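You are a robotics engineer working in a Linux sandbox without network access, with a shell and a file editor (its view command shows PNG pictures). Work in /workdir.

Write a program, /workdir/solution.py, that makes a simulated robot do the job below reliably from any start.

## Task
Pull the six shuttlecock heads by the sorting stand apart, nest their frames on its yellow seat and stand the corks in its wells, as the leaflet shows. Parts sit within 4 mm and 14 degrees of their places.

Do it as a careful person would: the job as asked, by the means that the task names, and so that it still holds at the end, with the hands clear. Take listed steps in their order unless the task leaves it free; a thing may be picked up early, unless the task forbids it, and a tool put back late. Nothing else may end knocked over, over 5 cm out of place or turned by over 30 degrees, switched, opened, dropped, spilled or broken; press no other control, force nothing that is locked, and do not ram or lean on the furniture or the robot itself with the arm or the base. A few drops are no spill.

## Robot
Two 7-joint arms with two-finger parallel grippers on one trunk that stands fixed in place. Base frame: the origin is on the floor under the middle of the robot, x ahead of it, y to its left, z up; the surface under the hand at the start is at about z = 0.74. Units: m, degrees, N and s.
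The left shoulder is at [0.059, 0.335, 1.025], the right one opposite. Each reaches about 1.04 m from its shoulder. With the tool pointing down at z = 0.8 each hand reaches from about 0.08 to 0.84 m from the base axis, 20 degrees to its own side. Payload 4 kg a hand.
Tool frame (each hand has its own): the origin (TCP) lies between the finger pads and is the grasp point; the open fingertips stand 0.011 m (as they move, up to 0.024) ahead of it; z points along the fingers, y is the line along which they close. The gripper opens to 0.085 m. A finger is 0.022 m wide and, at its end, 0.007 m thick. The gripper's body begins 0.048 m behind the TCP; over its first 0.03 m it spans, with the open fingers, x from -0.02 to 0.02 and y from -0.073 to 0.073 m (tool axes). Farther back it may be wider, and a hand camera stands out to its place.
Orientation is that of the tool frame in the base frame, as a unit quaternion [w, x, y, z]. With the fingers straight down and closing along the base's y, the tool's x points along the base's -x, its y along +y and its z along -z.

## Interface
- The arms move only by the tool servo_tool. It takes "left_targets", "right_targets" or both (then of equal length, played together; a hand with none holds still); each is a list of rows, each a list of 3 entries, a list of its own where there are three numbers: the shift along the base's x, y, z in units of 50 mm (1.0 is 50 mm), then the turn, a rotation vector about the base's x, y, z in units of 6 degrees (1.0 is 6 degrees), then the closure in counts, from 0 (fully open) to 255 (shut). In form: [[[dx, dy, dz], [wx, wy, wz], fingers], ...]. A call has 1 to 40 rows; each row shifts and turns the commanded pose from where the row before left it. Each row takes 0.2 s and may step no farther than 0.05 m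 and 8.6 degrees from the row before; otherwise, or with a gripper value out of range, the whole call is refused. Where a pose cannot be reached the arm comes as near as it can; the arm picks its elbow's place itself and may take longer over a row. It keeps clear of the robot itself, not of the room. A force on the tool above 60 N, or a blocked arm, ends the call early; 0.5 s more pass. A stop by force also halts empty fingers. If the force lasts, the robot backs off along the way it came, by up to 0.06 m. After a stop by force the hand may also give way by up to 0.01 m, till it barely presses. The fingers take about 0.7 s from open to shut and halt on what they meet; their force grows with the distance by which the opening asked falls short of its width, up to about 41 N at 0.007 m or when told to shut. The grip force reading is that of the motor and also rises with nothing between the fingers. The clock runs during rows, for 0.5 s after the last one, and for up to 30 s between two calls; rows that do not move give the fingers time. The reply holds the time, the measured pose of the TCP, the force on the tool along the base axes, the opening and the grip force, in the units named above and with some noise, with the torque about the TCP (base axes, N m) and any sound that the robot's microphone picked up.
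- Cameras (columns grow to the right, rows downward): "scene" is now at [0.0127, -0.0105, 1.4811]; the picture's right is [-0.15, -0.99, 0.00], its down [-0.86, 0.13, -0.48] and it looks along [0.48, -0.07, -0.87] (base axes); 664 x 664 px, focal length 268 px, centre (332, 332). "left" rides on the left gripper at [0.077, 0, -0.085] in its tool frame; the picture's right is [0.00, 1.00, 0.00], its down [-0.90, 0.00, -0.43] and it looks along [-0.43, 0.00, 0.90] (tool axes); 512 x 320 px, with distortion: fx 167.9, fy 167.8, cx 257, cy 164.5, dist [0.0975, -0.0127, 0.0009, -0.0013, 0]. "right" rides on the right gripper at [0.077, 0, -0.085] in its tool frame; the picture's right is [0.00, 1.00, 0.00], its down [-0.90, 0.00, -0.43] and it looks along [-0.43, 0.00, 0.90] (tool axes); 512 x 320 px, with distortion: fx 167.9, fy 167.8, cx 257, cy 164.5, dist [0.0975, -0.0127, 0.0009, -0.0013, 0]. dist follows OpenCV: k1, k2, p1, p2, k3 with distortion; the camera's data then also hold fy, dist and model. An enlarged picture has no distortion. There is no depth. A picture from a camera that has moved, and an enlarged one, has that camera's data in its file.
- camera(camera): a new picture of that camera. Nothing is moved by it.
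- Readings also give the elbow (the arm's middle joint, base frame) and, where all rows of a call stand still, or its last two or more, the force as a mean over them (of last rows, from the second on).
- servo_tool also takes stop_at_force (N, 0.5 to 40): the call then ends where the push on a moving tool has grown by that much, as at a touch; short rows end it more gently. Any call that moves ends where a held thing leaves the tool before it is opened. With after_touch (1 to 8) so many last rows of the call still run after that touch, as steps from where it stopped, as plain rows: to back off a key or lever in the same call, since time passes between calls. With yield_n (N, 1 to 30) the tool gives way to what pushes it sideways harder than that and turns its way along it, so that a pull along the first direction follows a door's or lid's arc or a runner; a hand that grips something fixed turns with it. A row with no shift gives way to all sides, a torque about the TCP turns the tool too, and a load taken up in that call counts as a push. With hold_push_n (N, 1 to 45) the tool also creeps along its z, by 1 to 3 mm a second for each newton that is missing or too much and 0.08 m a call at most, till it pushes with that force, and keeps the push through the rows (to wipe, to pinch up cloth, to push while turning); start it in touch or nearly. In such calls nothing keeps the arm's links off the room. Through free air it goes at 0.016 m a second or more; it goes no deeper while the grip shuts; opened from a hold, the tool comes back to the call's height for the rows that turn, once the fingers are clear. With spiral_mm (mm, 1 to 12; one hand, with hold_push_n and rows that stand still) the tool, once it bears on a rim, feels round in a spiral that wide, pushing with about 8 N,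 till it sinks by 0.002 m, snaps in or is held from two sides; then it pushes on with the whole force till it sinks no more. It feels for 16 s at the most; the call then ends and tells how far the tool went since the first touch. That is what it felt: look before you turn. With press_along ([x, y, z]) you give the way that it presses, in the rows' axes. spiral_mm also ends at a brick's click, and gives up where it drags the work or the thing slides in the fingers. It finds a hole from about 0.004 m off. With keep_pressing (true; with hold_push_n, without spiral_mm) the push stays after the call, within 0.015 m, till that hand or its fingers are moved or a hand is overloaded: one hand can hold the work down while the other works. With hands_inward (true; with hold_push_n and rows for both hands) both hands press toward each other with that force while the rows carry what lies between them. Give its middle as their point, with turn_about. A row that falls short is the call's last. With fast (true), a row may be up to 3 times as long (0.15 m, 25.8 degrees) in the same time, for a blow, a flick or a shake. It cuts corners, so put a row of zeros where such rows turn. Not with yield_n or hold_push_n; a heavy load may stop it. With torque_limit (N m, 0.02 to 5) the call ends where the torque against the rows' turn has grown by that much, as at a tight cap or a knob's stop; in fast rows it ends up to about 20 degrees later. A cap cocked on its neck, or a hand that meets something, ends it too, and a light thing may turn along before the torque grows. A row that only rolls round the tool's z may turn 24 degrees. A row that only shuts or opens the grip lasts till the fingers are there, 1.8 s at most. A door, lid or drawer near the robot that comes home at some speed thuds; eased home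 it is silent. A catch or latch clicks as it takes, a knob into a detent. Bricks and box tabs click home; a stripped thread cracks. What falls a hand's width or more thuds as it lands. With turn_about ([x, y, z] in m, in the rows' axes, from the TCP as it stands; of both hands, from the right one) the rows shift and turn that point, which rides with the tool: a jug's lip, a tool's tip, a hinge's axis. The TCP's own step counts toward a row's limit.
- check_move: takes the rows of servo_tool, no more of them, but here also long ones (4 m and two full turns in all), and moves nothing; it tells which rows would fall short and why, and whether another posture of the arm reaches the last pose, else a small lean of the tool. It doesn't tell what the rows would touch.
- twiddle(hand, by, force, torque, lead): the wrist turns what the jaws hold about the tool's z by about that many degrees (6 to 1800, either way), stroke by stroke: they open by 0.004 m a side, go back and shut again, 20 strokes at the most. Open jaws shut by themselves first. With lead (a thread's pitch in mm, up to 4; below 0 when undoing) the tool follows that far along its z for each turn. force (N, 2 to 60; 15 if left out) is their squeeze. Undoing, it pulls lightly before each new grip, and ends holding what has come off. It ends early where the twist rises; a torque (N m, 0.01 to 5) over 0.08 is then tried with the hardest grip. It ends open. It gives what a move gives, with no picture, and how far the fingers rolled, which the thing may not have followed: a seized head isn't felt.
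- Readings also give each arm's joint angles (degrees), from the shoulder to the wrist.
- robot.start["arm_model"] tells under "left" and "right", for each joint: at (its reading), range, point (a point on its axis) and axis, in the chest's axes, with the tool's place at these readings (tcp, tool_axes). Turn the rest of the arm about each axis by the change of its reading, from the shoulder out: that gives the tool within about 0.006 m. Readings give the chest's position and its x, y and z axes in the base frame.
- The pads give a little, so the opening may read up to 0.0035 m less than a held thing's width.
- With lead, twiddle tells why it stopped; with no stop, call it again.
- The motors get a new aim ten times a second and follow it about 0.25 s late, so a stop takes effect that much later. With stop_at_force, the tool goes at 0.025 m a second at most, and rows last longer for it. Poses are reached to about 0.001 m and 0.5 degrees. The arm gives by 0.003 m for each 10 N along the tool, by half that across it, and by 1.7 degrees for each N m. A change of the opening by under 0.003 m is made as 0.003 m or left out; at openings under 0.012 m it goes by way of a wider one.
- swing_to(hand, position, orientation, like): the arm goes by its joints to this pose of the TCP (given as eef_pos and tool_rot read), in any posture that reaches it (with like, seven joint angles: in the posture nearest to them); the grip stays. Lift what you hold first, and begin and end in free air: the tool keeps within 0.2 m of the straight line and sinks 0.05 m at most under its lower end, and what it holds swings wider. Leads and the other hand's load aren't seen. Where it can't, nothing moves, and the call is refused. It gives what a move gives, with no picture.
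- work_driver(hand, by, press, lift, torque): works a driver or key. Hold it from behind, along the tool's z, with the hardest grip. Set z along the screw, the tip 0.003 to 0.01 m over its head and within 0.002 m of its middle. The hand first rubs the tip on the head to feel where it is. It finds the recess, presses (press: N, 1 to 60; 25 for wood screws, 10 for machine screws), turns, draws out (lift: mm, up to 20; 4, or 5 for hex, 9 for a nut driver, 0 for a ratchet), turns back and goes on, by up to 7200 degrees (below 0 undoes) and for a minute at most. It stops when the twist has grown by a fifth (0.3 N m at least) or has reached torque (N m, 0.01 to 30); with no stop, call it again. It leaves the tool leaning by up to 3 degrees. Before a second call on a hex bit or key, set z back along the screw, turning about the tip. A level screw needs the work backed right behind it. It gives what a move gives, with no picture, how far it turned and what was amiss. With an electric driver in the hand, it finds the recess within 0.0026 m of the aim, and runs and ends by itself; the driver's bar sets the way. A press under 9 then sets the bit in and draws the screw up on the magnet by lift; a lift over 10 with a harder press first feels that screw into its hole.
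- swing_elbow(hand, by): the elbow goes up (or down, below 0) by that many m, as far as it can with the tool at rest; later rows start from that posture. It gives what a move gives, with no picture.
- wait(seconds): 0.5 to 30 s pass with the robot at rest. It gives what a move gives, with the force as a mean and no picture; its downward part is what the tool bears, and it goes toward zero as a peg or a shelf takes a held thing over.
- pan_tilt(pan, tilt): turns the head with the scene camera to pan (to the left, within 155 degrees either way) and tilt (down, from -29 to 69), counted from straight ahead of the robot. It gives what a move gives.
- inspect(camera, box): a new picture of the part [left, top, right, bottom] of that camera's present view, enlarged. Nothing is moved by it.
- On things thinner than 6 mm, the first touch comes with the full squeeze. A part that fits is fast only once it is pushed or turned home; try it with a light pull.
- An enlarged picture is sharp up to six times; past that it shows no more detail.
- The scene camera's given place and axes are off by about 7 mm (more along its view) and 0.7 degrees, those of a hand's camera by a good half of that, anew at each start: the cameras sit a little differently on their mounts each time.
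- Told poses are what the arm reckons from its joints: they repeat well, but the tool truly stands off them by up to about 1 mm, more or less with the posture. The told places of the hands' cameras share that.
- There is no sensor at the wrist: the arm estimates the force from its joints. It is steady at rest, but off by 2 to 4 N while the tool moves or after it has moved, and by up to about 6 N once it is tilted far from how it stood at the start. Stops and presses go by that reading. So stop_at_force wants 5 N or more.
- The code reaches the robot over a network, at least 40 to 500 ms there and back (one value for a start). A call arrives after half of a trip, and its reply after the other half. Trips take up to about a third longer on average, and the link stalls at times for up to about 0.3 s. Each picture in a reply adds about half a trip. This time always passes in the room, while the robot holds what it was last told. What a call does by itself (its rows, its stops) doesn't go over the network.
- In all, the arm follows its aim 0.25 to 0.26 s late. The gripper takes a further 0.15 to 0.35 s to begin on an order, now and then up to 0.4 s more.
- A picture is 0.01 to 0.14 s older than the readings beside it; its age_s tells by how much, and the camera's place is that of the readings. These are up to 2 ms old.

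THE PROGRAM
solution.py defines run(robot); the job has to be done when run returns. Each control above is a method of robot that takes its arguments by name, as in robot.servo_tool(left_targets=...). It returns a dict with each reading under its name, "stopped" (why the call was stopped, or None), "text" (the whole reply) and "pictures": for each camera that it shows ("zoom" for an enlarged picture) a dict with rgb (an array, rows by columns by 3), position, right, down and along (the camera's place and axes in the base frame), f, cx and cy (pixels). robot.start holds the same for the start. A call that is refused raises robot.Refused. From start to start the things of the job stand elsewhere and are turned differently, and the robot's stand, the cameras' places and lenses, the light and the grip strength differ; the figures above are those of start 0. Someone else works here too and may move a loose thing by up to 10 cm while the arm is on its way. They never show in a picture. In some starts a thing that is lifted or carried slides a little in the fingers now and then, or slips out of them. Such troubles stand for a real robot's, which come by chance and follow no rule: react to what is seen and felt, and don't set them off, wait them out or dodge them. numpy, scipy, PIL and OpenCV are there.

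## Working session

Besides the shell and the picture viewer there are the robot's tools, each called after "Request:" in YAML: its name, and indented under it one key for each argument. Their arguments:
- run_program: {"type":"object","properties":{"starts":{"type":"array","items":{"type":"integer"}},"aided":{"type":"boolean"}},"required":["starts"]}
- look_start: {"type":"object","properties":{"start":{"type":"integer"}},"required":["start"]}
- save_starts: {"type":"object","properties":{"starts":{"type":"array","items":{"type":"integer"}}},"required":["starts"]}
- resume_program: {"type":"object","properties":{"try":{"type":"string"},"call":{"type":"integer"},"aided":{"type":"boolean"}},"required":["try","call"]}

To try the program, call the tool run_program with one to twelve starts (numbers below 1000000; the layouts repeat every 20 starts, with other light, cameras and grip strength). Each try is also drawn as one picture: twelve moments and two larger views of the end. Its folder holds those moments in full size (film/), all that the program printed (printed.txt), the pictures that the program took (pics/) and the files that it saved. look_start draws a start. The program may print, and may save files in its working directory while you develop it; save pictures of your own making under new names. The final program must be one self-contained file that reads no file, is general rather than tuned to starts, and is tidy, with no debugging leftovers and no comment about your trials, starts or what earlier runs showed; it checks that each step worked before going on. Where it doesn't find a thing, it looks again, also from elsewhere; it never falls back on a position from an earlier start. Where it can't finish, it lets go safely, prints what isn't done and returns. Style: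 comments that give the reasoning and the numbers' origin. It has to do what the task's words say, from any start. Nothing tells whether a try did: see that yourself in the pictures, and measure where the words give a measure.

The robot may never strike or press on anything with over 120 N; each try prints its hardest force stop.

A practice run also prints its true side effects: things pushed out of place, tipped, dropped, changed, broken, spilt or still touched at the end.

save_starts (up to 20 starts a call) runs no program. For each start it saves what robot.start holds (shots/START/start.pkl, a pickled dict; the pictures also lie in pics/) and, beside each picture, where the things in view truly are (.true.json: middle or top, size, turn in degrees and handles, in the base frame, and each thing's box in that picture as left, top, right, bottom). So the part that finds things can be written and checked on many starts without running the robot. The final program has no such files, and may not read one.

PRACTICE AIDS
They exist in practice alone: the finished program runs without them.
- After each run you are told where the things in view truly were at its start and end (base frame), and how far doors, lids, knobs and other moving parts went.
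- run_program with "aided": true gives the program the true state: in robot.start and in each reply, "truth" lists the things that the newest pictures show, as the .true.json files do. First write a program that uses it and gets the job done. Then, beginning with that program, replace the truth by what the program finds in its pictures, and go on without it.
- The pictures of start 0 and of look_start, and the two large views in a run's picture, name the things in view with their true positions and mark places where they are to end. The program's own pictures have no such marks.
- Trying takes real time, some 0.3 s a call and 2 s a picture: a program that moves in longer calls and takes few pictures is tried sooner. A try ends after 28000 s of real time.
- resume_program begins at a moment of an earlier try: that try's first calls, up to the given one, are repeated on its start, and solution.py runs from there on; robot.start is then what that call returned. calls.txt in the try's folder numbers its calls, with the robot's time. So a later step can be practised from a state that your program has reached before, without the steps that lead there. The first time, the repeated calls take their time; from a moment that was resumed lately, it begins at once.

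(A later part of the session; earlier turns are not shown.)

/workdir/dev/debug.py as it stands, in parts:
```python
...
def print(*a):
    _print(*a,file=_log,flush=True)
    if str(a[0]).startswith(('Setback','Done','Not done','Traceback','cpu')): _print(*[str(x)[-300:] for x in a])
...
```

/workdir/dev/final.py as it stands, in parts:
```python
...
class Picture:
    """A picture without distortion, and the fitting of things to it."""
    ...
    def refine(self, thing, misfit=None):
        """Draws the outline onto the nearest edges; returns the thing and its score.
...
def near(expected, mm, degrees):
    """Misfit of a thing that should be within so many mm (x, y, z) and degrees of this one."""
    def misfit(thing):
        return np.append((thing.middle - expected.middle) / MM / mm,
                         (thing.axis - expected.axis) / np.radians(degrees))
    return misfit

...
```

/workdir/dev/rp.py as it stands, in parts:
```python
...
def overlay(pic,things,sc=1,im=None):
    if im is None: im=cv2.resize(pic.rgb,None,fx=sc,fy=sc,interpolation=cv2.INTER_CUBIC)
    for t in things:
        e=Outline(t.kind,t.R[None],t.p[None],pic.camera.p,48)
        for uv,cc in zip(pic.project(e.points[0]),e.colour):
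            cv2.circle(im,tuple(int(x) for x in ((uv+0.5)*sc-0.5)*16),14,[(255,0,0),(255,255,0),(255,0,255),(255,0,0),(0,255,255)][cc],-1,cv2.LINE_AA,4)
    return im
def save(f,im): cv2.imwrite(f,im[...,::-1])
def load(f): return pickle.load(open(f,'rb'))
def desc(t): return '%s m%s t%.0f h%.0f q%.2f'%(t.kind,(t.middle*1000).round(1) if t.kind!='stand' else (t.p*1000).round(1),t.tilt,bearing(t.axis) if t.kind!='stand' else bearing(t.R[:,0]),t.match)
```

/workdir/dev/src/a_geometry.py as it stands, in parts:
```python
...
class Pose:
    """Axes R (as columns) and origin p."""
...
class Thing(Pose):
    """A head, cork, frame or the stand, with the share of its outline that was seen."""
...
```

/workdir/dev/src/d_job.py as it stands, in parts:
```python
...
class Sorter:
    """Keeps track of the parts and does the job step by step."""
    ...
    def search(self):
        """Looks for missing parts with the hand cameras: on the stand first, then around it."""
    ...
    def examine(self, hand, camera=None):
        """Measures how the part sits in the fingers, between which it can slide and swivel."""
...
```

Request:
run_program:
  starts: [13,14,15,16,17,18,19]
  aided: true

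```text
start 13: the program ran to its end; ended at 908 s after 504 calls; force stops 0; side effects: none; picture: runs/017_start13/film.png
truly, at the start (base frame, m): used cork middle [0.576, 0.311, 0.753], turned -65.0 degrees; used frame middle [0.587, 0.287, 0.757], turned -65.0 degrees; used cork middle [0.425, 0.236, 0.753], turned 48.0 degrees; used frame middle [0.443, 0.255, 0.757], turned 48.0 degrees; used cork middle [0.516, 0.175, 0.753], turned -68.0 degrees; used frame middle [0.526, 0.151, 0.757], turned -68.0 degrees; used cork middle [0.506, 0.049, 0.753], turned -124.0 degrees; used frame middle [0.492, 0.027, 0.757], turned -124.0 degrees; used cork middle [0.467, -0.084, 0.753], turned 22.0 degrees; used frame middle [0.491, -0.074, 0.757], turned 22.0 degrees; used cork middle [0.64, -0.071, 0.753], turned -14.0 degrees; used frame middle [0.666, -0.078, 0.757], turned -14.0 degrees; setting cone middle [0.6, 0.525, 0.775], turned 90.0 degrees; setting cone middle [0.525, 0.525, 0.775], turned 90.0 degrees; setting cone middle [0.67, 0.565, 0.775], turned 90.0 degrees; setting cone middle [0.6, 0.6, 0.775], turned 90.0 degrees
truly, at the end (base frame, m): used cork middle [0.596, 0.009, 0.759], turned -66.0 degrees; used frame middle [0.62, 0.172, 0.781], turned -100.0 degrees; used cork middle [0.595, 0.105, 0.76], turned -95.0 degrees; used frame middle [0.62, 0.172, 0.771], turned -104.0 degrees; used cork middle [0.596, 0.057, 0.759], turned -93.0 degrees; used frame middle [0.62, 0.172, 0.801], turned -102.0 degrees; used cork middle [0.644, 0.105, 0.759], turned 174.0 degrees; used frame middle [0.619, 0.172, 0.791], turned -103.0 degrees; used cork middle [0.644, 0.01, 0.759], turned -139.0 degrees; used frame middle [0.62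, 0.172, 0.811], turned -99.0 degrees; used cork middle [0.644, 0.057, 0.759], turned -61.0 degrees; used frame middle [0.62, 0.172, 0.822], turned 101.0 degrees; red thumb nut middle [0.54, -0.45, 0.864], turned -90.0 degrees; wheel guard middle [0.54, -0.55, 0.86], turned -90.0 degrees; drive wheel middle [0.54, -0.509, 0.814], turned -90.0 degrees; drive wheel middle [0.54, -0.591, 0.814], turned -90.0 degrees
Done: six frames are nested on the seat, and a cork stands in each well.
cpu 31

start 14: the program ran to its end; ended at 972 s after 520 calls; force stops 0; side effects: none; picture: runs/017_start14/film.png
truly, at the start (base frame, m): used cork middle [0.57, 0.093, 0.753], turned -45.0 degrees; used frame middle [0.589, 0.075, 0.757], turned -45.0 degrees; used cork middle [0.453, 0.099, 0.753], turned 74.0 degrees; used frame middle [0.46, 0.124, 0.757], turned 74.0 degrees; used cork middle [0.467, 0.006, 0.753], turned -43.0 degrees; used frame middle [0.486, -0.012, 0.757], turned -43.0 degrees; used cork middle [0.512, -0.107, 0.753], turned -109.0 degrees; used frame middle [0.504, -0.132, 0.757], turned -109.0 degrees; used cork middle [0.494, -0.246, 0.753], turned 85.0 degrees; used frame middle [0.497, -0.22, 0.757], turned 85.0 degrees; used cork middle [0.6, -0.295, 0.753], turned -56.0 degrees; used frame middle [0.615, -0.316, 0.757], turned -56.0 degrees; setting cone middle [0.525, 0.325, 0.775], turned 90.0 degrees; setting cone middle [0.6, 0.325, 0.775], turned 90.0 degrees; setting cone middle [0.525, 0.4, 0.775], turned 90.0 degrees; red speed band middle [0.435, 0.384, 0.759], turned 90.0 degrees
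truly, at the end (base frame, m): used cork middle [0.596, -0.143, 0.759], turned -140.0 degrees; used frame middle [0.62, -0.028, 0.79], turned -100.0 degrees; used cork middle [0.596, -0.096, 0.759], turned -106.0 degrees; used frame middle [0.62, -0.027, 0.771], turned -100.0 degrees; used cork middle [0.644, -0.094, 0.76], turned 105.0 degrees; used frame middle [0.621, -0.028, 0.82], turned 100.0 degrees; used cork middle [0.644, -0.19, 0.759], turned 90.0 degrees; used frame middle [0.62, -0.027, 0.78], turned 103.0 degrees; used cork middle [0.643, -0.142, 0.759], turned 101.0 degrees; used frame middle [0.62, -0.028, 0.799], turned 103.0 degrees; used cork middle [0.595, -0.19, 0.759], turned 70.0 degrees; used frame middle [0.62, -0.028, 0.81], turned 101.0 degrees; red thumb nut middle [0.54, -0.65, 0.864], turned -90.0 degrees; green speed band middle [0.435, 0.48, 0.759], turned 90.0 degrees; blue speed band middle [0.435, 0.432, 0.759], turned 90.0 degrees; red speed band middle [0.435, 0.384, 0.759], turned 90.0 degrees
Done: six frames are nested on the seat, and a cork stands in each well.
cpu 31

start 15: the program ran to its end; ended at 1063 s after 536 calls; force stops 0; side effects: none; picture: runs/017_start15/film.png
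truly, at the start (base frame, m): used cork middle [0.581, 0.272, 0.753], turned -80.0 degrees; used frame middle [0.586, 0.247, 0.757], turned -80.0 degrees; used cork middle [0.397, 0.25, 0.753], turned 57.0 degrees; used frame middle [0.411, 0.272, 0.757], turned 57.0 degrees; used cork middle [0.451, 0.214, 0.753], turned -89.0 degrees; used frame middle [0.452, 0.188, 0.757], turned -89.0 degrees; used cork middle [0.473, 0.103, 0.753], turned -143.0 degrees; used frame middle [0.453, 0.087, 0.757], turned -143.0 degrees; used cork middle [0.516, -0.115, 0.753], turned 89.0 degrees; used frame middle [0.517, -0.089, 0.757], turned 89.0 degrees; used cork middle [0.59, -0.105, 0.753], turned -65.0 degrees; used frame middle [0.601, -0.129, 0.757], turned -65.0 degrees; setting cone middle [0.525, 0.525, 0.775], turned 90.0 degrees; setting cone middle [0.6, 0.525, 0.775], turned 90.0 degrees; red speed band middle [0.435, 0.584, 0.759], turned 90.0 degrees; setting cone middle [0.525, 0.6, 0.775], turned 90.0 degrees
truly, at the end (base frame, m): used cork middle [0.643, 0.057, 0.759], turned -108.0 degrees; used frame middle [0.62, 0.172, 0.82], turned -107.0 degrees; used cork middle [0.644, 0.105, 0.76], turned -125.0 degrees; used frame middle [0.62, 0.172, 0.81], turned -101.0 degrees; used cork middle [0.644, 0.009, 0.759], turned -90.0 degrees; used frame middle [0.62, 0.172, 0.8], turned -109.0 degrees; used cork middle [0.596, 0.104, 0.759], turned -126.0 degrees; used frame middle [0.62, 0.171, 0.791], turned -101.0 degrees; used cork middle [0.596, 0.057, 0.759], turned 91.0 degrees; used frame middle [0.62, 0.172, 0.781], turned 100.0 degrees; used cork middle [0.596, 0.009, 0.759], turned 90.0 degrees; used frame middle [0.62, 0.172, 0.771], turned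 102.0 degrees; red thumb nut middle [0.54, -0.45, 0.864], turned -90.0 degrees; wheel guard middle [0.54, -0.55, 0.86], turned -90.0 degrees; drive wheel middle [0.54, -0.509, 0.814], turned -90.0 degrees; drive wheel middle [0.54, -0.591, 0.814], turned -90.0 degrees
Setback: there is no room to grip the cork.
Setback: there is no room to grip the cork.
Done: six frames are nested on the seat, and a cork stands in each well.
cpu 36

start 16: the program ran to its end; ended at 935 s after 514 calls; force stops 0; side effects: none; picture: runs/017_start16/film.png
truly, at the start (base frame, m): used cork middle [0.624, 0.207, 0.753], turned -30.0 degrees; used frame middle [0.647, 0.194, 0.757], turned -30.0 degrees; used cork middle [0.456, 0.209, 0.753], turned 46.0 degrees; used frame middle [0.474, 0.227, 0.757], turned 46.0 degrees; used cork middle [0.39, 0.089, 0.753], turned -71.0 degrees; used frame middle [0.399, 0.064, 0.757], turned -71.0 degrees; used cork middle [0.455, -0.025, 0.753], turned -100.0 degrees; used frame middle [0.45, -0.05, 0.757], turned -100.0 degrees; used cork middle [0.417, -0.168, 0.753], turned 28.0 degrees; used frame middle [0.44, -0.156, 0.757], turned 28.0 degrees; used cork middle [0.624, -0.199, 0.753], turned -23.0 degrees; used frame middle [0.648, -0.209, 0.757], turned -23.0 degrees; setting cone middle [0.475, 0.425, 0.775], turned 90.0 degrees; setting cone middle [0.55, 0.425, 0.775], turned 90.0 degrees; setting cone middle [0.475, 0.5, 0.775], turned 90.0 degrees; red speed band middle [0.385, 0.484, 0.759], turned 90.0 degrees
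truly, at the end (base frame, m): used cork middle [0.594, -0.042, 0.759], turned -170.0 degrees; used frame middle [0.57, 0.072, 0.791], turned -107.0 degrees; used cork middle [0.594, -0.09, 0.759], turned -170.0 degrees; used frame middle [0.57, 0.072, 0.82], turned -101.0 degrees; used cork middle [0.593, 0.005, 0.759], turned 94.0 degrees; used frame middle [0.57, 0.072, 0.8], turned 97.0 degrees; used cork middle [0.546, 0.005, 0.759], turned -176.0 degrees; used frame middle [0.57, 0.072, 0.81], turned 105.0 degrees; used cork middle [0.546, -0.043, 0.759], turned -90.0 degrees; used frame middle [0.57, 0.072, 0.771], turned -101.0 degrees; used cork middle [0.546, -0.091, 0.759], turned 90.0 degrees; used frame middle [0.57, 0.072, 0.78], turned 102.0 degrees; red thumb nut middle [0.49, -0.55, 0.864], turned -90.0 degrees; wheel guard middle [0.49, -0.65, 0.86], turned -90.0 degrees; drive wheel middle [0.49, -0.609, 0.814], turned -90.0 degrees; setting cone middle [0.475, 0.5, 0.775], turned 90.0 degrees
Setback: there is no place for the cork.
Setback: there is no place for the cork.
Setback: there is no place for the cork.
Setback: there is no place for the cork.
Done: six frames are nested on the seat, and a cork stands in each well.
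cpu 109

start 17: the program ran to its end; ended at 975 s after 525 calls; force stops 0; side effects: none; picture: runs/017_start17/film.png
truly, at the start (base frame, m): used cork middle [0.489, 0.163, 0.753], turned -40.0 degrees; used frame middle [0.509, 0.147, 0.757], turned -40.0 degrees; used cork middle [0.367, 0.058, 0.753], turned 99.0 degrees; used frame middle [0.363, 0.084, 0.757], turned 99.0 degrees; used cork middle [0.445, -0.012, 0.753], turned -95.0 degrees; used frame middle [0.443, -0.038, 0.757], turned -95.0 degrees; used cork middle [0.475, -0.106, 0.753], turned -100.0 degrees; used frame middle [0.47, -0.131, 0.757], turned -100.0 degrees; used cork middle [0.442, -0.323, 0.753], turned 54.0 degrees; used frame middle [0.458, -0.302, 0.757], turned 54.0 degrees; used cork middle [0.586, -0.259, 0.753], turned -47.0 degrees; used frame middle [0.603, -0.278, 0.757], turned -47.0 degrees; setting cone middle [0.475, 0.325, 0.775], turned 90.0 degrees; scrap tray middle [0.44, -0.51, 0.755], turned -90.0 degrees; setting cone middle [0.55, 0.325, 0.775], turned 90.0 degrees; red thumb nut middle [0.49, -0.65, 0.864], turned -90.0 degrees
truly, at the end (base frame, m): used cork middle [0.594, -0.142, 0.759], turned 109.0 degrees; used frame middle [0.57, -0.028, 0.81], turned 101.0 degrees; used cork middle [0.594, -0.191, 0.759], turned 114.0 degrees; used frame middle [0.57, -0.028, 0.8], turned 100.0 degrees; used cork middle [0.546, -0.143, 0.759], turned 171.0 degrees; used frame middle [0.571, -0.028, 0.821], turned 100.0 degrees; used cork middle [0.545, -0.191, 0.76], turned 109.0 degrees; used frame middle [0.57, -0.028, 0.771], turned 100.0 degrees; used cork middle [0.594, -0.095, 0.759], turned 93.0 degrees; used frame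 middle [0.57, -0.028, 0.78], turned 107.0 degrees; used cork middle [0.545, -0.095, 0.759], turned 154.0 degrees; used frame middle [0.57, -0.028, 0.79], turned 100.0 degrees; red thumb nut middle [0.49, -0.65, 0.864], turned -90.0 degrees; green speed band middle [0.385, 0.48, 0.759], turned 90.0 degrees; blue speed band middle [0.385, 0.432, 0.759], turned 90.0 degrees; scrap tray middle [0.44, -0.51, 0.755], turned -90.0 degrees
Setback: there is no room to grip the cork.
Done: six frames are nested on the seat, and a cork stands in each well.
cpu 34

start 18: the program ran to its end; ended at 1031 s after 519 calls; force stops 0; side effects: none; picture: runs/017_start18/film.png
truly, at the start (base frame, m): used cork middle [0.556, 0.254, 0.753], turned -52.0 degrees; used frame middle [0.573, 0.234, 0.757], turned -52.0 degrees; used cork middle [0.344, 0.18, 0.753], turned 91.0 degrees; used frame middle [0.343, 0.206, 0.757], turned 91.0 degrees; used cork middle [0.415, 0.098, 0.753], turned -53.0 degrees; used frame middle [0.431, 0.077, 0.757], turned -53.0 degrees; used cork middle [0.446, -0.007, 0.753], turned -118.0 degrees; used frame middle [0.434, -0.03, 0.757], turned -118.0 degrees; used cork middle [0.351, -0.238, 0.753], turned 47.0 degrees; used frame middle [0.368, -0.219, 0.757], turned 47.0 degrees; used cork middle [0.576, -0.15, 0.753], turned -70.0 degrees; used frame middle [0.585, -0.174, 0.757], turned -70.0 degrees; setting cone middle [0.5, 0.425, 0.775], turned 90.0 degrees; setting cone middle [0.425, 0.425, 0.775], turned 90.0 degrees; setting cone middle [0.57, 0.465, 0.775], turned 90.0 degrees; setting cone middle [0.5, 0.5, 0.775], turned 90.0 degrees
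truly, at the end (base frame, m): used cork middle [0.544, -0.042, 0.759], turned -170.0 degrees; used frame middle [0.52, 0.072, 0.78], turned -101.0 degrees; used cork middle [0.496, -0.091, 0.759], turned 111.0 degrees; used frame middle [0.52, 0.073, 0.8], turned 102.0 degrees; used cork middle [0.543, -0.091, 0.76], turned 169.0 degrees; used frame middle [0.521, 0.073, 0.81], turned 100.0 degrees; used cork middle [0.496, 0.005, 0.759], turned -95.0 degrees; used frame middle [0.521, 0.073, 0.821], turned -100.0 degrees; used cork middle [0.496, -0.043, 0.759], turned -89.0 degrees; used frame middle [0.52, 0.072, 0.791], turned -100.0 degrees; used cork middle [0.544, 0.006, 0.759], turned -154.0 degrees; used frame middle [0.52, 0.073, 0.771], turned 101.0 degrees; red thumb nut middle [0.44, -0.55, 0.864], turned -90.0 degrees; wheel guard middle [0.44, -0.65, 0.86], turned -90.0 degrees; drive wheel middle [0.44, -0.609, 0.814], turned -90.0 degrees; setting cone middle [0.425, 0.5, 0.775], turned 90.0 degrees
Done: six frames are nested on the seat, and a cork stands in each well.
cpu 37

start 19: the program ran to its end; ended at 1013 s after 507 calls; force stops 0; side effects: none; picture: runs/017_start19/film.png
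truly, at the start (base frame, m): used cork middle [0.426, 0.117, 0.753], turned -50.0 degrees; used frame middle [0.442, 0.097, 0.757], turned -50.0 degrees; used cork middle [0.276, 0.1, 0.753], turned 79.0 degrees; used frame middle [0.281, 0.126, 0.757], turned 79.0 degrees; used cork middle [0.297, -0.017, 0.753], turned -84.0 degrees; used frame middle [0.299, -0.043, 0.757], turned -84.0 degrees; used cork middle [0.366, -0.132, 0.753], turned -77.0 degrees; used frame middle [0.372, -0.157, 0.757], turned -77.0 degrees; used cork middle [0.27, -0.13, 0.753], turned 24.0 degrees; used frame middle [0.294, -0.119, 0.757], turned 24.0 degrees; used cork middle [0.543, -0.212, 0.753], turned -67.0 degrees; used frame middle [0.553, -0.236, 0.757], turned -67.0 degrees; setting cone middle [0.45, 0.375, 0.775], turned 90.0 degrees; setting cone middle [0.375, 0.375, 0.775], turned 90.0 degrees; setting cone middle [0.52, 0.415, 0.775], turned 90.0 degrees; setting cone middle [0.45, 0.45, 0.775], turned 90.0 degrees
truly, at the end (base frame, m): used cork middle [0.446, -0.045, 0.76], turned 155.0 degrees; used frame middle [0.47, 0.023, 0.8], turned 102.0 degrees; used cork middle [0.446, -0.092, 0.759], turned 49.0 degrees; used frame middle [0.47, 0.023, 0.809], turned -101.0 degrees; used cork middle [0.494, -0.045, 0.759], turned 116.0 degrees; used frame middle [0.471, 0.023, 0.82], turned 79.0 degrees; used cork middle [0.493, -0.093, 0.76], turned 170.0 degrees; used frame middle [0.47, 0.023, 0.771], turned -101.0 degrees; used cork middle [0.446, -0.141, 0.759], turned -92.0 degrees; used frame middle [0.47, 0.023, 0.79], turned -101.0 degrees; used cork middle [0.494, -0.141, 0.759], turned -160.0 degrees; used frame middle [0.47, 0.023, 0.78], turned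 102.0 degrees; red thumb nut middle [0.39, -0.6, 0.864], turned -90.0 degrees; setting cone middle [0.45, 0.45, 0.775], turned 90.0 degrees; setting cone middle [0.375, 0.45, 0.775], turned 90.0 degrees; drive wheel middle [0.39, -0.659, 0.814], turned -90.0 degrees
Setback: there is no place for the cork.
Setback: there is no place for the cork.
Done: six frames are nested on the seat, and a cork stands in each well.
cpu 103
```

```bash
cd /workdir/runs; sed -n 1,92p 016_start9/log.txt | cut -c1-210 | grep -v "^  exam\|stop:" | tail -52
```

```text
t193 SURVEY 3 c90:0.96 h82:0.81 h82:0.81 c0:0.77 h82:0.72 h82:0.72 f0:0.60 nested 0 wells 0 lF0.03 lF0.09
  NOT CONFIRMED lF0.04 #9
  NOT CONFIRMED lF0.09 #10
  SEARCHED [] 0 0
  close right head m[283.4 128.  755.5] t82 h-72 q0.84 d [ 0.8  2.5 -0.2] 0 TRUE e[ 0.1  0.5 -0.2] dt-0
  take right lean 0 roll 0 w 0.0255 J[ 49  51 -27  89  29  47  19] P[53  0 43 42]
  down left frame m[580.5  54.3 759.6] t0 h-148 q0.63 low 739.6 lean 2 [-11.6, -11.6]
  down right cork m[580.2 -53.9 752.8] t79 h120 q0.40 low 739.8 lean 3 None
t284 SURVEY 4 c90:0.95 c79:0.82 h82:0.81 h82:0.81 c0:0.78 h82:0.72 f0:0.61 f0:0.60 nested 0 wells 0 lF0.04 lF0.09
  NOT CONFIRMED lF0.05 #14
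  NOT CONFIRMED lF0.09 #15
  SEARCHED [] 0 0
  close right cork m[579.  -52.7 753.1] t79 h120 q0.94 d [-1.3  1.2  0.1] 0 TRUE e[-0.   0.3  0.1] dt0
  take right lean 44 roll 0 w 0.026 J[  68   72   41   65    4   64 -109] P[  63  -43   74 -132]
  down right cork m[579.8 -42.1 751.6] t0 h-153 q0.70 low 740.1 lean 35 [-6.3, -6.4]
t341 SURVEY 5 c90:0.96 c0:0.87 h82:0.81 h82:0.81 c0:0.78 h82:0.72 f0:0.62 f0:0.60 nested 0 wells 0 lF0.05 lF0.09
  NOT CONFIRMED lF0.04 #17
  NOT CONFIRMED lF0.10 #18
  SEARCHED [] 0 0
  close left head m[366.5 -94.3 755.5] t82 h66 q0.86 d [-1.  -0.8 -0.3] 1 TRUE e[ 0.1 -1.1 -0.2] dt-0
  take left lean 0 roll 0 w 0.0255 J[ 35  55 -37  86  39  52  28] P[ 54   0  45 -57]
  down right frame m[364.  -77.8 759.3] t0 h74 q0.65 low 739.3 lean 2 [-11.3, -11.3]
  down left cork m[352.2  90.4 753. ] t79 h-99 q0.66 low 740.0 lean 2 [-3.5, -3.4]
t434 SURVEY 6 c90:0.96 c79:0.92 c0:0.87 h82:0.81 c0:0.78 h82:0.72 f0:0.63 f0:0.62 f0:0.61 nested 0 wells 0 lF0.04 lF0.10
  NOT CONFIRMED lF0.04 #22
  NOT CONFIRMED lF0.06 #23
  SEARCHED [] 0 0
  close left cork m[352.1  88.1 752.6] t80 h-100 q0.88 d [ 0.7  0.1 -0.4] 1 TRUE e[-0.9 -0.9 -0.4] dt1
  take left lean 30 roll 0 w 0.026 J[ 30  60 -47  97  55  80  -2] P[ 49  23  59 -26]
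  down left cork m[352.4  89.9 752.1] t0 h52 q0.84 low 740.6 lean 50 [-5.6, -5.7]
t494 SURVEY 7 c90:0.96 c0:0.87 c0:0.83 h82:0.81 c0:0.78 h82:0.72 f0:0.63 f0:0.62 f0:0.61 nested 0 wells 0 lF0.04 lF0.06
  NOT CONFIRMED lF0.05 #25
  NOT CONFIRMED lF0.05 #26
  SEARCHED [] 0 0
  close right head m[384.4 180.6 755.7] t81 h78 q0.82 d [ 1.5  1.  -0. ] 0 TRUE e[-0.8  0.3  0. ] dt-1
  take right lean 0 roll 0 w 0.0255 J[  76   59   40   75  -39   60 -133] P[  60    0   53 -159]
  down left frame m[279.5  -6.2 759.7] t0 h-53 q0.64 low 739.6 lean 2 [-11.8, -11.7]
  down right cork m[ 388.2 -222.2  753. ] t79 h100 q0.49 low 740.0 lean 3 [-4.5, -4.5]
t575 SURVEY 8 c90:0.96 c79:0.93 c0:0.87 c0:0.82 c0:0.78 h82:0.71 f0:0.66 f0:0.63 f0:0.61 f0:0.60 nested 0 wells 0 lF0.05
  NOT CONFIRMED lF0.03 #30
  NOT CONFIRMED lF0.08 #31
  SEARCHED [] 0 0
  close right cork m[ 387.5 -220.8  752.9] t80 h100 q0.98 d [-0.7  1.4 -0.1] 1 TRUE e[ 0.5  0.2 -0.1] dt1
  take right lean 45 roll 0 w 0.0255 J[  79   62   45  107   -3   49 -120] P[  45  -38   61 -161]
  down right cork m[ 364.8 -198.   750.8] t1 h169 q0.62 low 739.2 lean 32 [-3.9, -4.0]
t628 SURVEY 9 c90:0.96 c0:0.87 c0:0.82 c0:0.77 c0:0.74 h82:0.72 f0:0.66 f0:0.63 f0:0.61 f0:0.61 nested 0 wells 0 lF0.03 lF0.08
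  NOT CONFIRMED lF0.03 #33
  NOT CONFIRMED lF0.11 #34
  SEARCHED [] 0 0
  close right head m[ 485.9 -116.8  755.6] t82 h-32 q0.83 d [-1.   0.6 -0.2] 1 TRUE e[ 0.4  0.4 -0.1] dt-0
  take right lean 0 roll 0 w 0.0255 J[ 15  44 -20 102  23  37 100] P[ 47   0  35 119]
  down left frame m[352.6 161.3 759.7] t0 h111 q0.66 low 739.6 lean 0 [-11.6, -11.7]
```

```bash
cd /workdir/runs; for r in 017_start16 017_start19 016_start7 017_start15 017_start17 016_start6; do echo "== $r"; grep -B4 -A4 "Setback" $r/log.txt | cut -c1-190; done
```

```text
== 017_start16
  exam left head d [ 0.4 -0.3 -5.5] ang 3.5 q0.70 TRUE e[ 0.3 -0.1  0.7] dt1 #5 J[ -4  48 -21 103 -39  50 -79] P[ 47 -54  59  68] J[-23  62 -67  93  11  51  51] P[ 51  49  67 100]
     right stop:  ['heard: pop'] left [-0.4 -0.2 -0.5] F [0.9, 3.0, -1.7]
  exam right frame d [ 0.5 -0.2  0.8] ang 0.8 q0.70 TRUE e[-0.4  0.3 -1.2] dt1 #6 J[ 22  41 -38  97  30  52   9] P[49  1 47 35] 
  down right frame m[388.    5.8 759.7] t0 h81 q0.70 low 739.7 lean 1 [-11.7, -11.7]
Setback: there is no place for the cork.
Setback: there is no place for the cork.
Setback: there is no place for the cork.
Setback: there is no place for the cork.
t227 SURVEY 4 c79:0.94 c0:0.81 h82:0.68 h82:0.67 f0:0.59 h82:0.64 f0:0.62 h82:0.58 nested 0 wells 0 
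  close left cork m[429.1 259.5 753.5] t79 h-90 q0.96 d [0.9 0.6 0.5] 1 TRUE e[0.1 0.5 0.5] dt0
  take left lean 20 roll 0 w 0.0258 J[-30  44 -34 120   7  23  87] P[  38  -43   30 -134]
  exam left cork d [ 1.1 -0.6  0.4] ang 0.9 q0.75 TRUE e[-0.4 -0.4  0.5] dt1 #7 J[-11  42 -37 107   7  35  78] P[  44  -32   40 -112] 
== 017_start19
  exam left head d [-0.5  0.2  0.7] ang 0.4 q0.80 TRUE e[ 0.2 -0.5  0.4] dt0 #3 J[-23  56 -41 118 -41  32 -70] P[ 38 -70  58  45] J[-18  46 -36 113 -43  44 105] P[ 41  64  63 122]
     right stop:  ['heard: pop'] left [-0.7  0.   0.8] F [1.1, -1.1, -0.9]
  exam right frame d [-0.1  0.1  0.7] ang 0.9 q0.68 TRUE e[ 0.1 -0.2 -0.3] dt0 #4 J[30 48  1 70 -1 62 52] P[61  0 62 50] 
  down right frame m[579.9 -42.4 760.1] t0 h78 q0.68 low 740.1 lean 1 [-12.2, -12.1]
Setback: there is no place for the cork.
Setback: there is no place for the cork.
  exam left cork d [ 0.7  0.  -0.3] ang 0.2 q0.63 TRUE e[-0.4  0.2  1. ] dt0 #5 J[ -3  42 -48 111  53  54  46] P[ 42  17  38 -78] 
  down left cork m[448.9 185.3 753.8] t92 h60 q0.63 low 740.3 lean 10 [-3.9, -3.9]
t183 SURVEY 2 c90:0.93 h82:0.86 h82:0.78 h82:0.72 f0:0.60 h82:0.60 h82:0.60 nested 0 wells 0 rF0.02 rF0.21
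  close left cork m[448.4 185.1 754. ] t91 h60 q0.90 d [-0.5 -0.3  0.9] 1 TRUE e[-0.6  0.1  1. ] dt1
== 016_start7
  exam left head d [ 0.6  1.2 -0.4] ang 0.1 q0.73 TRUE e[ 1.4  1.9 -1.5] dt0 #5 J[-27  59 -48 118 -28  29 -81] P[ 39 -69  59  45] J[  1  40  -8 114 -61  59 120] P[ 41  64  63 122]
     right stop:  ['heard: pop'] left [-1.   0.1 -0.2] F [1.0, 1.9, -1.3]
  exam right frame d [ 0.1  0.7 -0.1] ang 1.0 q0.67 TRUE e[ 1.1  0.4 -1.3] dt-1 #6 J[ 39  49  21  71 -17  63  64] P[61  0 62 51] 
  down right frame m[580.1 -53.7 759.7] t0 h21 q0.67 low 739.7 lean 1 [-11.5, -11.7]
Setback: there is no place for the cork.
Setback: there is no place for the cork.
  exam left cork d [-0.7 -2.1  0.1] ang 1.0 q0.52 TRUE e[-0.1  0.6  0.8] dt1 #7 J[ -6  30 -21 119   0  32 -93] P[ 38 -19  33  75] 
  down left cork m[411.6 210.  753.9] t92 h-100 q0.52 low 740.4 lean 11 [-3.3, -3.3]
t234 SURVEY 4 c90:0.79 h82:0.79 h82:0.74 c0:0.74 h82:0.70 h82:0.68 f0:0.63 f0:0.61 nested 0 wells 0 
  close left cork m[412.1 208.9 753.4] t91 h-100 q0.95 d [ 0.4 -1.1  0.3] 1 TRUE e[ 1.1 -0.1  0.4] dt1
== 017_start15
  exam left cork d [-0.6 -0.2  0.1] ang 1.1 q0.74 TRUE e[-0.1 -0.1 -0.1] dt2 #3 J[ 16  48 -37  90  25  55 101] P[  52   -7   52 -127] 
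  down left cork m[423.6   5.6 752.5] t79 h20 q0.74 low 739.5 lean 8 [-3.3]
t128 SURVEY 2 c79:0.90 h82:0.72 h82:0.72 h82:0.70 h82:0.66 h82:0.65 f0:0.62 nested 0 wells 0 
  close left cork m[425.    6.4 752.8] t80 h20 q0.91 d [ 1.4  0.8 -0.2] 1 TRUE e[-0.   0.4 -0.2] dt1
Setback: there is no room to grip the cork.
t138 SURVEY 3 c79:0.94 h82:0.72 h82:0.72 h82:0.70 h82:0.67 h82:0.65 f0:0.62 nested 0 wells 0 
  close left cork m[424.9   6.2 753. ] t80 h20 q0.94 d [-0.1 -0.2  0.2] 0 TRUE e[-0.1  0.2 -0. ] dt1
  take left lean 0 roll 0 w 0.0261 J[ 38  44  -4  97   4  38 -65] P[50  0 39 61]
  exam left cork d [-0.2 -0.6  0.3] ang 0.2 q0.77 TRUE e[ 0.3 -0.5  0.8] dt1 #4 J[ 36  44 -15  87  15  50 -36] P[54  1 50 26] 
  down left cork m[435.6 -41.7 752.9] t79 h-20 q0.77 low 739.9 lean 2 [-9.3, -9.3]
t168 SURVEY 4 c79:0.96 h82:0.72 h82:0.72 h82:0.70 h82:0.67 h82:0.65 f0:0.62 nested 0 wells 0 
  close right cork m[436.7 -41.8 752.4] t81 h-20 q0.93 d [ 1.2 -0.  -0.6] 2 TRUE e[ 0.7  0.2 -0.6] dt2
Setback: there is no room to grip the cork.
t177 SURVEY 5 c79:0.88 h82:0.72 h82:0.72 h82:0.70 h82:0.66 h82:0.65 f0:0.62 nested 0 wells 0 
  close right cork m[436.7 -41.6 752.6] t80 h-20 q0.95 d [-0.   0.2  0.1] 0 TRUE e[ 0.7  0.4 -0.4] dt1
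  take right lean 0 roll 0 w 0.0261 J[ 56  46  30 100 -32  42 -29] P[ 48   0  38 -57]
  exam right cork d [ 0.2 -0.6  0.9] ang 0.2 q0.77 TRUE e[ 1.   0.4 -0.9] dt1 #5 J[ 61  40  40 104 -32  47 -45] P[ 47  -2  41 -77] 
== 017_start17
  exam right cork d [ 0.9 -0.1  0.8] ang 0.8 q0.56 TRUE e[ 0.4 -1.1 -0.7] dt1 #3 J[ 19  30   4 116 -10  34 -88] P[ 40   7  34 -92] 
  down right cork m[ 424.2 -198.   752.2] t79 h100 q0.56 low 739.2 lean 4 [-3.8, -3.8]
t104 SURVEY 2 c79:0.96 h82:0.74 h82:0.74 h82:0.67 h82:0.66 h82:0.52 f0:0.46 nested 0 wells 0 
  close right cork m[ 424.3 -196.1  752.3] t80 h100 q0.97 d [ 0.1  1.9 -0.7] 1 TRUE e[ 1.3 -0.1 -0.7] dt1
Setback: there is no room to grip the cork.
t116 SURVEY 3 c79:0.84 h82:0.74 h82:0.73 h82:0.67 h82:0.65 h82:0.52 f0:0.46 nested 0 wells 0 
  close left cork m[ 422.8 -196.8  752.5] t89 h100 q0.97 d [-1.5 -0.7  0.2] 9 TRUE!! e[-0.2 -0.8 -0.5] dt10
  take left lean 20 roll 0 w 0.026 J[ 42  52 -15  87   4  25  28] P[ 54 -22  27 -48]
  exam left cork d [-2.6  1.2  1. ] ang 8.9 q0.87 TRUE!! e[-1.   2.8 -2.4] dt1 #4 J[ 44  49 -17  77   8  48  41] P[ 58 -10  49 -52] 
== 016_start6
  exam left cork d [-0.6 -1.2 -1.3] ang 0.4 q0.59 TRUE e[-0.9 -0.3  0.6] dt1 #24 J[ 21  41  10  97 -44  42 -80] P[ 50 -36  38  88] 
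  down left cork m[556.5  77.9 753.8] t79 h-80 q0.59 low 740.8 lean 24 [-2.6]
t627 SURVEY 12 c79:0.97 c0:0.83 c0:0.83 c0:0.82 c0:0.81 c0:0.75 f0:0.65 f0:0.62 f0:0.61 f0:0.57 f0:0.50 f0:0.47 nested 0 wells 0 
  close left cork m[557.2  77.7 753. ] t80 h-79 q0.96 d [ 0.7 -0.2  0. ] 2 TRUE e[ 0.2 -0.3  0. ] dt1
Setback: there is no room to grip the cork.
t638 SURVEY 13 c79:0.97 c0:0.82 c0:0.82 c0:0.82 c0:0.81 c0:0.75 f0:0.65 f0:0.61 f0:0.60 f0:0.57 f0:0.49 f0:0.48 nested 0 wells 0 
  close left cork m[556.4  79.3 753.1] t89 h-80 q0.98 d [-0.8  1.6  0.1] 8 TRUE!! e[-0.6  1.3  0.1] dt10
  take left lean 0 roll 0 w 0.0256 J[  48   55   38   82  -38   56 -100] P[ 56   0  48 128]
  exam left cork d [-0.2 -0.6  0.2] ang 1.6 q0.84 TRUE!! e[ 0.1  0.9 -0.2] dt7 #25 J[ 38  47  30  84 -38  58 -76] P[ 56 -13  51  95] 
```

```bash
cd /workdir/dev; cat rp.py t8.py; cat ../runs/016_start9/log.txt | sed -n 1,16p | cut -c1-220; python - <<'EOF'
import json,glob
f=sorted(glob.glob('/workdir/shots/9/pics/*true.json'))
print(f)
for x in json.load(open([g for g in f if 'scene' in g][0])): print(x if isinstance(x,str) else {k:x[k] for k in x if k in('name','centre','middle','top')})
EOF
grep -h "^  exam" ../runs/01[567]_start*/log.txt | python -c "
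import sys,re,numpy as np
for l in sys.stdin:
    m=re.search(r'd \[(.*?)\] ang ([\d.]+)',l); d=np.array(m.group(1).split(),float)
    if np.abs(d).max()>3 or float(m.group(2))>5 or '!!' in l: print(l[:110].rstrip())
"
```

```text
import sys,glob,json,pickle,time
exec(open('src/a_geometry.py').read()+open('src/b_vision.py').read()+open('src/c_robot.py').read()+open('src/d_job.py').read())
np.set_printoptions(precision=2,suppress=True,linewidth=200)
I=Pose(np.eye(3),np.zeros(3))
def shot(f):
    d=json.load(open(f+'.json')); d={k:(np.array(v) if isinstance(v,list) else v) for k,v in d.items()}
    d['rgb']=cv2.imread(f+'.png')[...,::-1].copy(); return d
def overlay(pic,things,sc=1,im=None):
    if im is None: im=cv2.resize(pic.rgb,None,fx=sc,fy=sc,interpolation=cv2.INTER_CUBIC)
    for t in things:
        e=Outline(t.kind,t.R[None],t.p[None],pic.camera.p,48)
        for uv,cc in zip(pic.project(e.points[0]),e.colour):
            cv2.circle(im,tuple(int(x) for x in ((uv+0.5)*sc-0.5)*16),14,[(255,0,0),(255,255,0),(255,0,255),(255,0,0),(0,255,255)][cc],-1,cv2.LINE_AA,4)
    return im
def save(f,im): cv2.imwrite(f,im[...,::-1])
def load(f): return pickle.load(open(f,'rb'))
def desc(t): return '%s m%s t%.0f h%.0f q%.2f'%(t.kind,(t.middle*1000).round(1) if t.kind!='stand' else (t.p*1000).round(1),t.tilt,bearing(t.axis) if t.kind!='stand' else bearing(t.R[:,0]),t.match)
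exec(open('rp.py').read())
ims=[]
for f in sys.argv[1:]:
    d=load(f); pic=Picture(d['shot'],Pose(*d['corr'][1:])); t=Thing(*d['part'])
    c=pic.project(t.middle); r=int(0.05/pic.pixel_size(t.middle))
    im=cv2.warpAffine(pic.rgb,np.float32([[190/r,0,190-c[0]*190/r],[0,190/r,190-c[1]*190/r]]),(380,380),flags=cv2.INTER_CUBIC); ims.append(im)
while len(ims)%4: ims.append(0*ims[0])
save('/tmp/m.png',np.vstack([np.hstack(ims[i:i+4]) for i in range(0,len(ims),4)]))
t41 stand [469.1 122.5 748. ] 0.50 {'scene': (array([-2.6,  5.6,  7.4]), array([-3.8, -7.7, -3. ])), 'left': (array([ 1.5, -0.2, -8.9]), array([-2.2,  2.3, -3.5])), 'right': (array([-1.1, -5.5, -3. ]), array([ 4.1,  4.3,
t41 SURVEY 1 c90:0.96 h82:0.81 h82:0.72 h82:0.73 h82:0.80 h82:0.64 nested 0 wells 0 
  NOT CONFIRMED lF0.03 #1
  NOT CONFIRMED lF0.09 #2
  SEARCHED [] 0 0
  close right head m[255.9  41.7 755.5] t82 h-81 q0.84 d [ 0.5  2.9 -0.3] 0 TRUE e[ 0.4  1.  -0.2] dt-0
  take right lean 0 roll 0 w 0.0255 J[ 67  40   5 109  -6  31  41] P[44  0 32 36]
  exam right head d [ 0.2  0.1 -0.6] ang 0.9 q0.65 TRUE e[-0.7 -0.7  0.2] dt0 #3 J[ 26  42  22 119 -68  66 -51] P[ 39  61  53 -58] J[-15  43 -43 108 -27  44  82] P[  43  -54   61 -106]
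     left stop:  ['heard: pop'] left [-0.  -0.9  0.2] F [0.5, -1.7, -1.2]
  exam left frame d [ 0.7 -0.8  1.1] ang 2.1 q0.63 TRUE e[-0.  -0.4 -0.5] dt-1 #4 J[ 42  32  -8 104   6  44  26] P[ 46   0  44 -32] 
  down left frame m[352.    5.9 759.8] t0 h35 q0.63 low 739.8 lean 3 [-11.8, -11.8]
  exam right cork d [ 0.  -0.3  0.3] ang 0.3 q0.39 TRUE e[ 1.  -1.2  0.4] dt1 #5 J[ 41  35  34 112 -34  43 -66] P[ 43   6  37 -94] 
  down right cork m[ 447.8 -185.7  753.2] t79 h100 q0.39 low 740.2 lean 4 [-4.5, -4.5]
t134 SURVEY 2 c90:0.96 h82:0.82 c79:0.80 h82:0.80 h82:0.72 h82:0.72 f0:0.60 nested 0 wells 0 lF0.03 lF0.09
  NOT CONFIRMED lF0.03 #6
  NOT CONFIRMED lF0.09 #7
['/workdir/shots/9/pics/000_left.true.json', '/workdir/shots/9/pics/000_right.true.json', '/workdir/shots/9/pics/000_scene.true.json']
time_s
things
  exam right cork d [-0.7 -1.5  0. ] ang 0.6 q0.51 TRUE!! e[ 0.3 -1.  -0.9] dt4 #3 J[ 32  55 -49  81  48  64
  exam right head d [2.  0.1 1.8] ang 0.7 q0.62 TRUE!! e[-0.6 -0.4 -2.1] dt1 #9 J[ -4  44 -23 118 -48  41 -69]
  exam right cork d [-3.6 -1.1 -1. ] ang 3.1 q0.49 TRUE!! e[ 0.6 -1.  -0.4] dt4 #11 J[ 32  52 -51  91  49  61
  exam left cork d [ 4.3  0.2 -5.1] ang 0.2 q0.84 TRUE!! e[5.  4.7 1.7] dt-1 #16 J[  5  49  -6  86 -23  71 -38
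  exam left frame d [-1.9 -1.  -3. ] ang 2.2 q0.56 TRUE!! e[-0.4 -1.  -2.5] dt-0 #6 J[ 40  33   2 102  -2  45
  exam right cork d [ 0.3 -0.   1.3] ang 1.9 q0.86 TRUE!! e[-0.2  0.9  0.4] dt-4 #8 J[-20  85 -82  84  36  75
  exam right frame d [-0.5  0.9  3.1] ang 2.1 q0.69 TRUE e[-0.3  1.2 -0.9] dt0 #14 J[ 16  30 -31 116  23  40
  exam left frame d [-1.2 -0.5 -2.4] ang 1.3 q0.57 TRUE!! e[ 0.1 -0.1 -2.4] dt-1 #10 J[ 36  31   0 106   0  43
  exam left cork d [-0.2 -0.6  0.2] ang 1.6 q0.84 TRUE!! e[ 0.1  0.9 -0.2] dt7 #25 J[ 38  47  30  84 -38  58 -
  exam left cork d [-0.5  0.1 -0.4] ang 0.2 q0.55 TRUE!! e[-0.1 -1.4 -1.9] dt5 #11 J[ 45  28  16 120 -20  33 -
  exam right cork d [-0.2 -0.5 -0. ] ang 0.4 q0.40 TRUE!! e[ 0.7  0.6 -0.5] dt5 #13 J[ 26  50   0  72  -3  58
  exam right cork d [ 6.8 -0.1 -6.7] ang 3.7 q0.63 TRUE!! e[ 2.2 -7.8  5.6] dt9 #37 J[ 35  40  20  96 -22  47
  exam right head d [ 0.1 -1.  -0. ] ang 1.3 q0.58 TRUE!! e[ 2.1 -0.1 -0.8] dt1 #17 J[ 33  57  44  92 -74  90
  exam right cork d [ 6.7 -0.2 -6.9] ang 1.0 q0.69 TRUE!! e[ 4.5 -8.   1.4] dt1 #18 J[ 31  57  48  86 -64  90
  exam right head d [ 0.1  0.1 -3.9] ang 2.1 q0.73 TRUE e[-1.2  0.   0.3] dt1 #19 J[ 31  54  38  95 -70  85 -6
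  exam left head d [ 0.4 -0.3 -5.5] ang 3.5 q0.70 TRUE e[ 0.3 -0.1  0.7] dt1 #5 J[ -4  48 -21 103 -39  50 -79]
  exam right cork d [ 5.8 -0.1 -6.9] ang 1.0 q0.79 TRUE!! e[ 7.2 -5.7  2.1] dt-0 #12 J[ -8  53 -26  83  -8  70
  exam left head d [2.5 0.3 1.3] ang 0.7 q0.66 TRUE!! e[-1.4  0.8 -2.8] dt0 #21 J[ 13  45   5 103 -56  62 -66]
  exam right frame d [-0.8 -0.2 -1.8] ang 0.7 q0.57 TRUE!! e[-0.8  0.8 -2.8] dt-2 #29 J[ 34  56 -11  46   8  7
  exam left cork d [-2.6  1.2  1. ] ang 8.9 q0.87 TRUE!! e[-1.   2.8 -2.4] dt1 #4 J[ 44  49 -17  77   8  48  4
  exam left cork d [0.2 0.6 0.3] ang 0.2 q0.84 TRUE!! e[-0.5  2.2 -2.5] dt1 #5 J[ 37  48 -23  84   4  38  46]
  exam right cork d [0.2 0.2 1.2] ang 1.9 q0.93 TRUE!! e[-0.8  0.1 -0.7] dt-4 #10 J[-15  86 -82  72  35  81  9
  exam right cork d [ 0.1  0.5 -0.1] ang 0.7 q0.61 TRUE!! e[-0.1 -2.1 -0.1] dt2 #25 J[ -14   42  -28   96   22
  exam right cork d [ 0.5 -0.3  1.1] ang 1.6 q0.89 TRUE!! e[-0.3  0.4 -0.3] dt-4 #26 J[-45  89 -88  96  42  88
  exam left head d [ 0.1 -1.2  1.2] ang 0.4 q0.65 TRUE!! e[-2.  -0.4 -0.5] dt1 #9 J[ 23  42  14 109 -58  62 -6
  exam left head d [ 0.2 -1.9  1.1] ang 0.4 q0.64 TRUE!! e[-2.4 -0.2 -0.2] dt0 #13 J[ -3  44 -19 110 -44  48 -
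```

```bash
cd /workdir/dev; grep -H "^  exam .* cork d \[ [456]\." ../runs/01[567]_start*/log.txt | cut -c1-150; python - <<'EOF'
import json
for x in json.load(open('/workdir/shots/9/pics/000_scene.true.json'))['things']: print(x['name'], end='; ')
EOF
cat > t10.py <<'EOF'
exec(open('rp.py').read())
class R: pass
def exam(f,show=None):
    d=load(f); pic=Picture(d['shot'],Pose(*d['corr'][1:])); tool=Pose(*d['tool'][1:]); held=Thing(*d['held'])
    s=Sorter.__new__(Sorter); s.rig=R(); s.rig.pose=lambda h:tool; s.rig.width=lambda h:0.026; s.rig.look=lambda *a:pic; s.held={'h':held}
    sc=s.examine('h'); new=tool@s.held['h']; old=tool@held
    k='cork' if new.kind=='cork' else 'frame'; c=lambda t:t.p+t.axis*{'cork':0.0115,'frame':0.02,'head':0.038}[t.kind]
    T=[x for x in d['truth'] or [] if x['name']=='used '+k]
    x=min(T,key=lambda x:np.linalg.norm(np.array(x['centre'])-c(new))) if T else None
    return pic,old,new,sc,(None if x is None else (c(new)-x['centre'])*1000),(None if x is None else new.tilt-x.get('tilt',0))
if __name__=='__main__':
  ims=[]
  for f in sys.argv[1:]:
    pic,old,new,sc,e,dt=exam(f); print(f,desc(new),sc,e,dt,pic.refine(old,near(old,1,3))[1])
    k=420/pic.rgb.shape[1]
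    ims.append(np.vstack([cv2.resize(overlay(pic,t,k),(420,420)) for t in ([],[old],[new])]))
  save('/tmp/m.png',np.hstack(ims))
EOF
```

```text
../runs/016_start11/log.txt:  exam left cork d [ 4.3  0.2 -5.1] ang 0.2 q0.84 TRUE!! e[5.  4.7 1.7] dt-1 #16 J[  5  49  -6  86 -23  71 -38] P[ 54 -27 
../runs/016_start9/log.txt:  exam right cork d [ 6.8 -0.1 -6.7] ang 3.7 q0.63 TRUE!! e[ 2.2 -7.8  5.6] dt9 #37 J[ 35  40  20  96 -22  47 -84] P[  50  
../runs/017_start15/log.txt:  exam right cork d [ 6.7 -0.2 -6.9] ang 1.0 q0.69 TRUE!! e[ 4.5 -8.   1.4] dt1 #18 J[ 31  57  48  86 -64  90 -26] P[ 55  
../runs/017_start16/log.txt:  exam right cork d [ 5.8 -0.1 -6.9] ang 1.0 q0.79 TRUE!! e[ 7.2 -5.7  2.1] dt-0 #12 J[ -8  53 -26  83  -8  70 -48] P[ 55 
used cork; used frame; used cork; used frame; used cork; used frame; used cork; used frame; used cork; used frame; used cork; used frame; setting cone; setting cone; setting cone; setting cone; 
```

```bash
cd /workdir/dev; python t10.py ../runs/016_start11/exam016.pkl ../runs/016_start9/exam037.pkl ../runs/017_start15/exam018.pkl ../runs/017_start16/exam012.pkl
```

```text
../runs/016_start11/exam016.pkl cork m[453.  129.7 808.7] t0 h-61 q0.84 99.53365743696986 [4.99 4.68 1.71] -0.5235124662628416 86.26497386981536
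../runs/016_start9/exam037.pkl cork m[ 509.2 -133.8  811.6] t83 h100 q0.63 30.667555638711235 [ 2.17 -7.84  5.63] 8.722063679970304 8.419322482314058
../runs/017_start15/exam018.pkl cork m[ 513.5 -122.   809.4] t1 h102 q0.69 68.42254781712691 [ 4.5  -8.04  1.42] 0.9655169041251173 36.808001587156156
../runs/017_start16/exam012.pkl cork m[ 467.2 -155.7  810.1] t1 h150 q0.79 91.20875691897379 [ 7.24 -5.72  2.06] -0.002608003097331557 55.821800919561184
```

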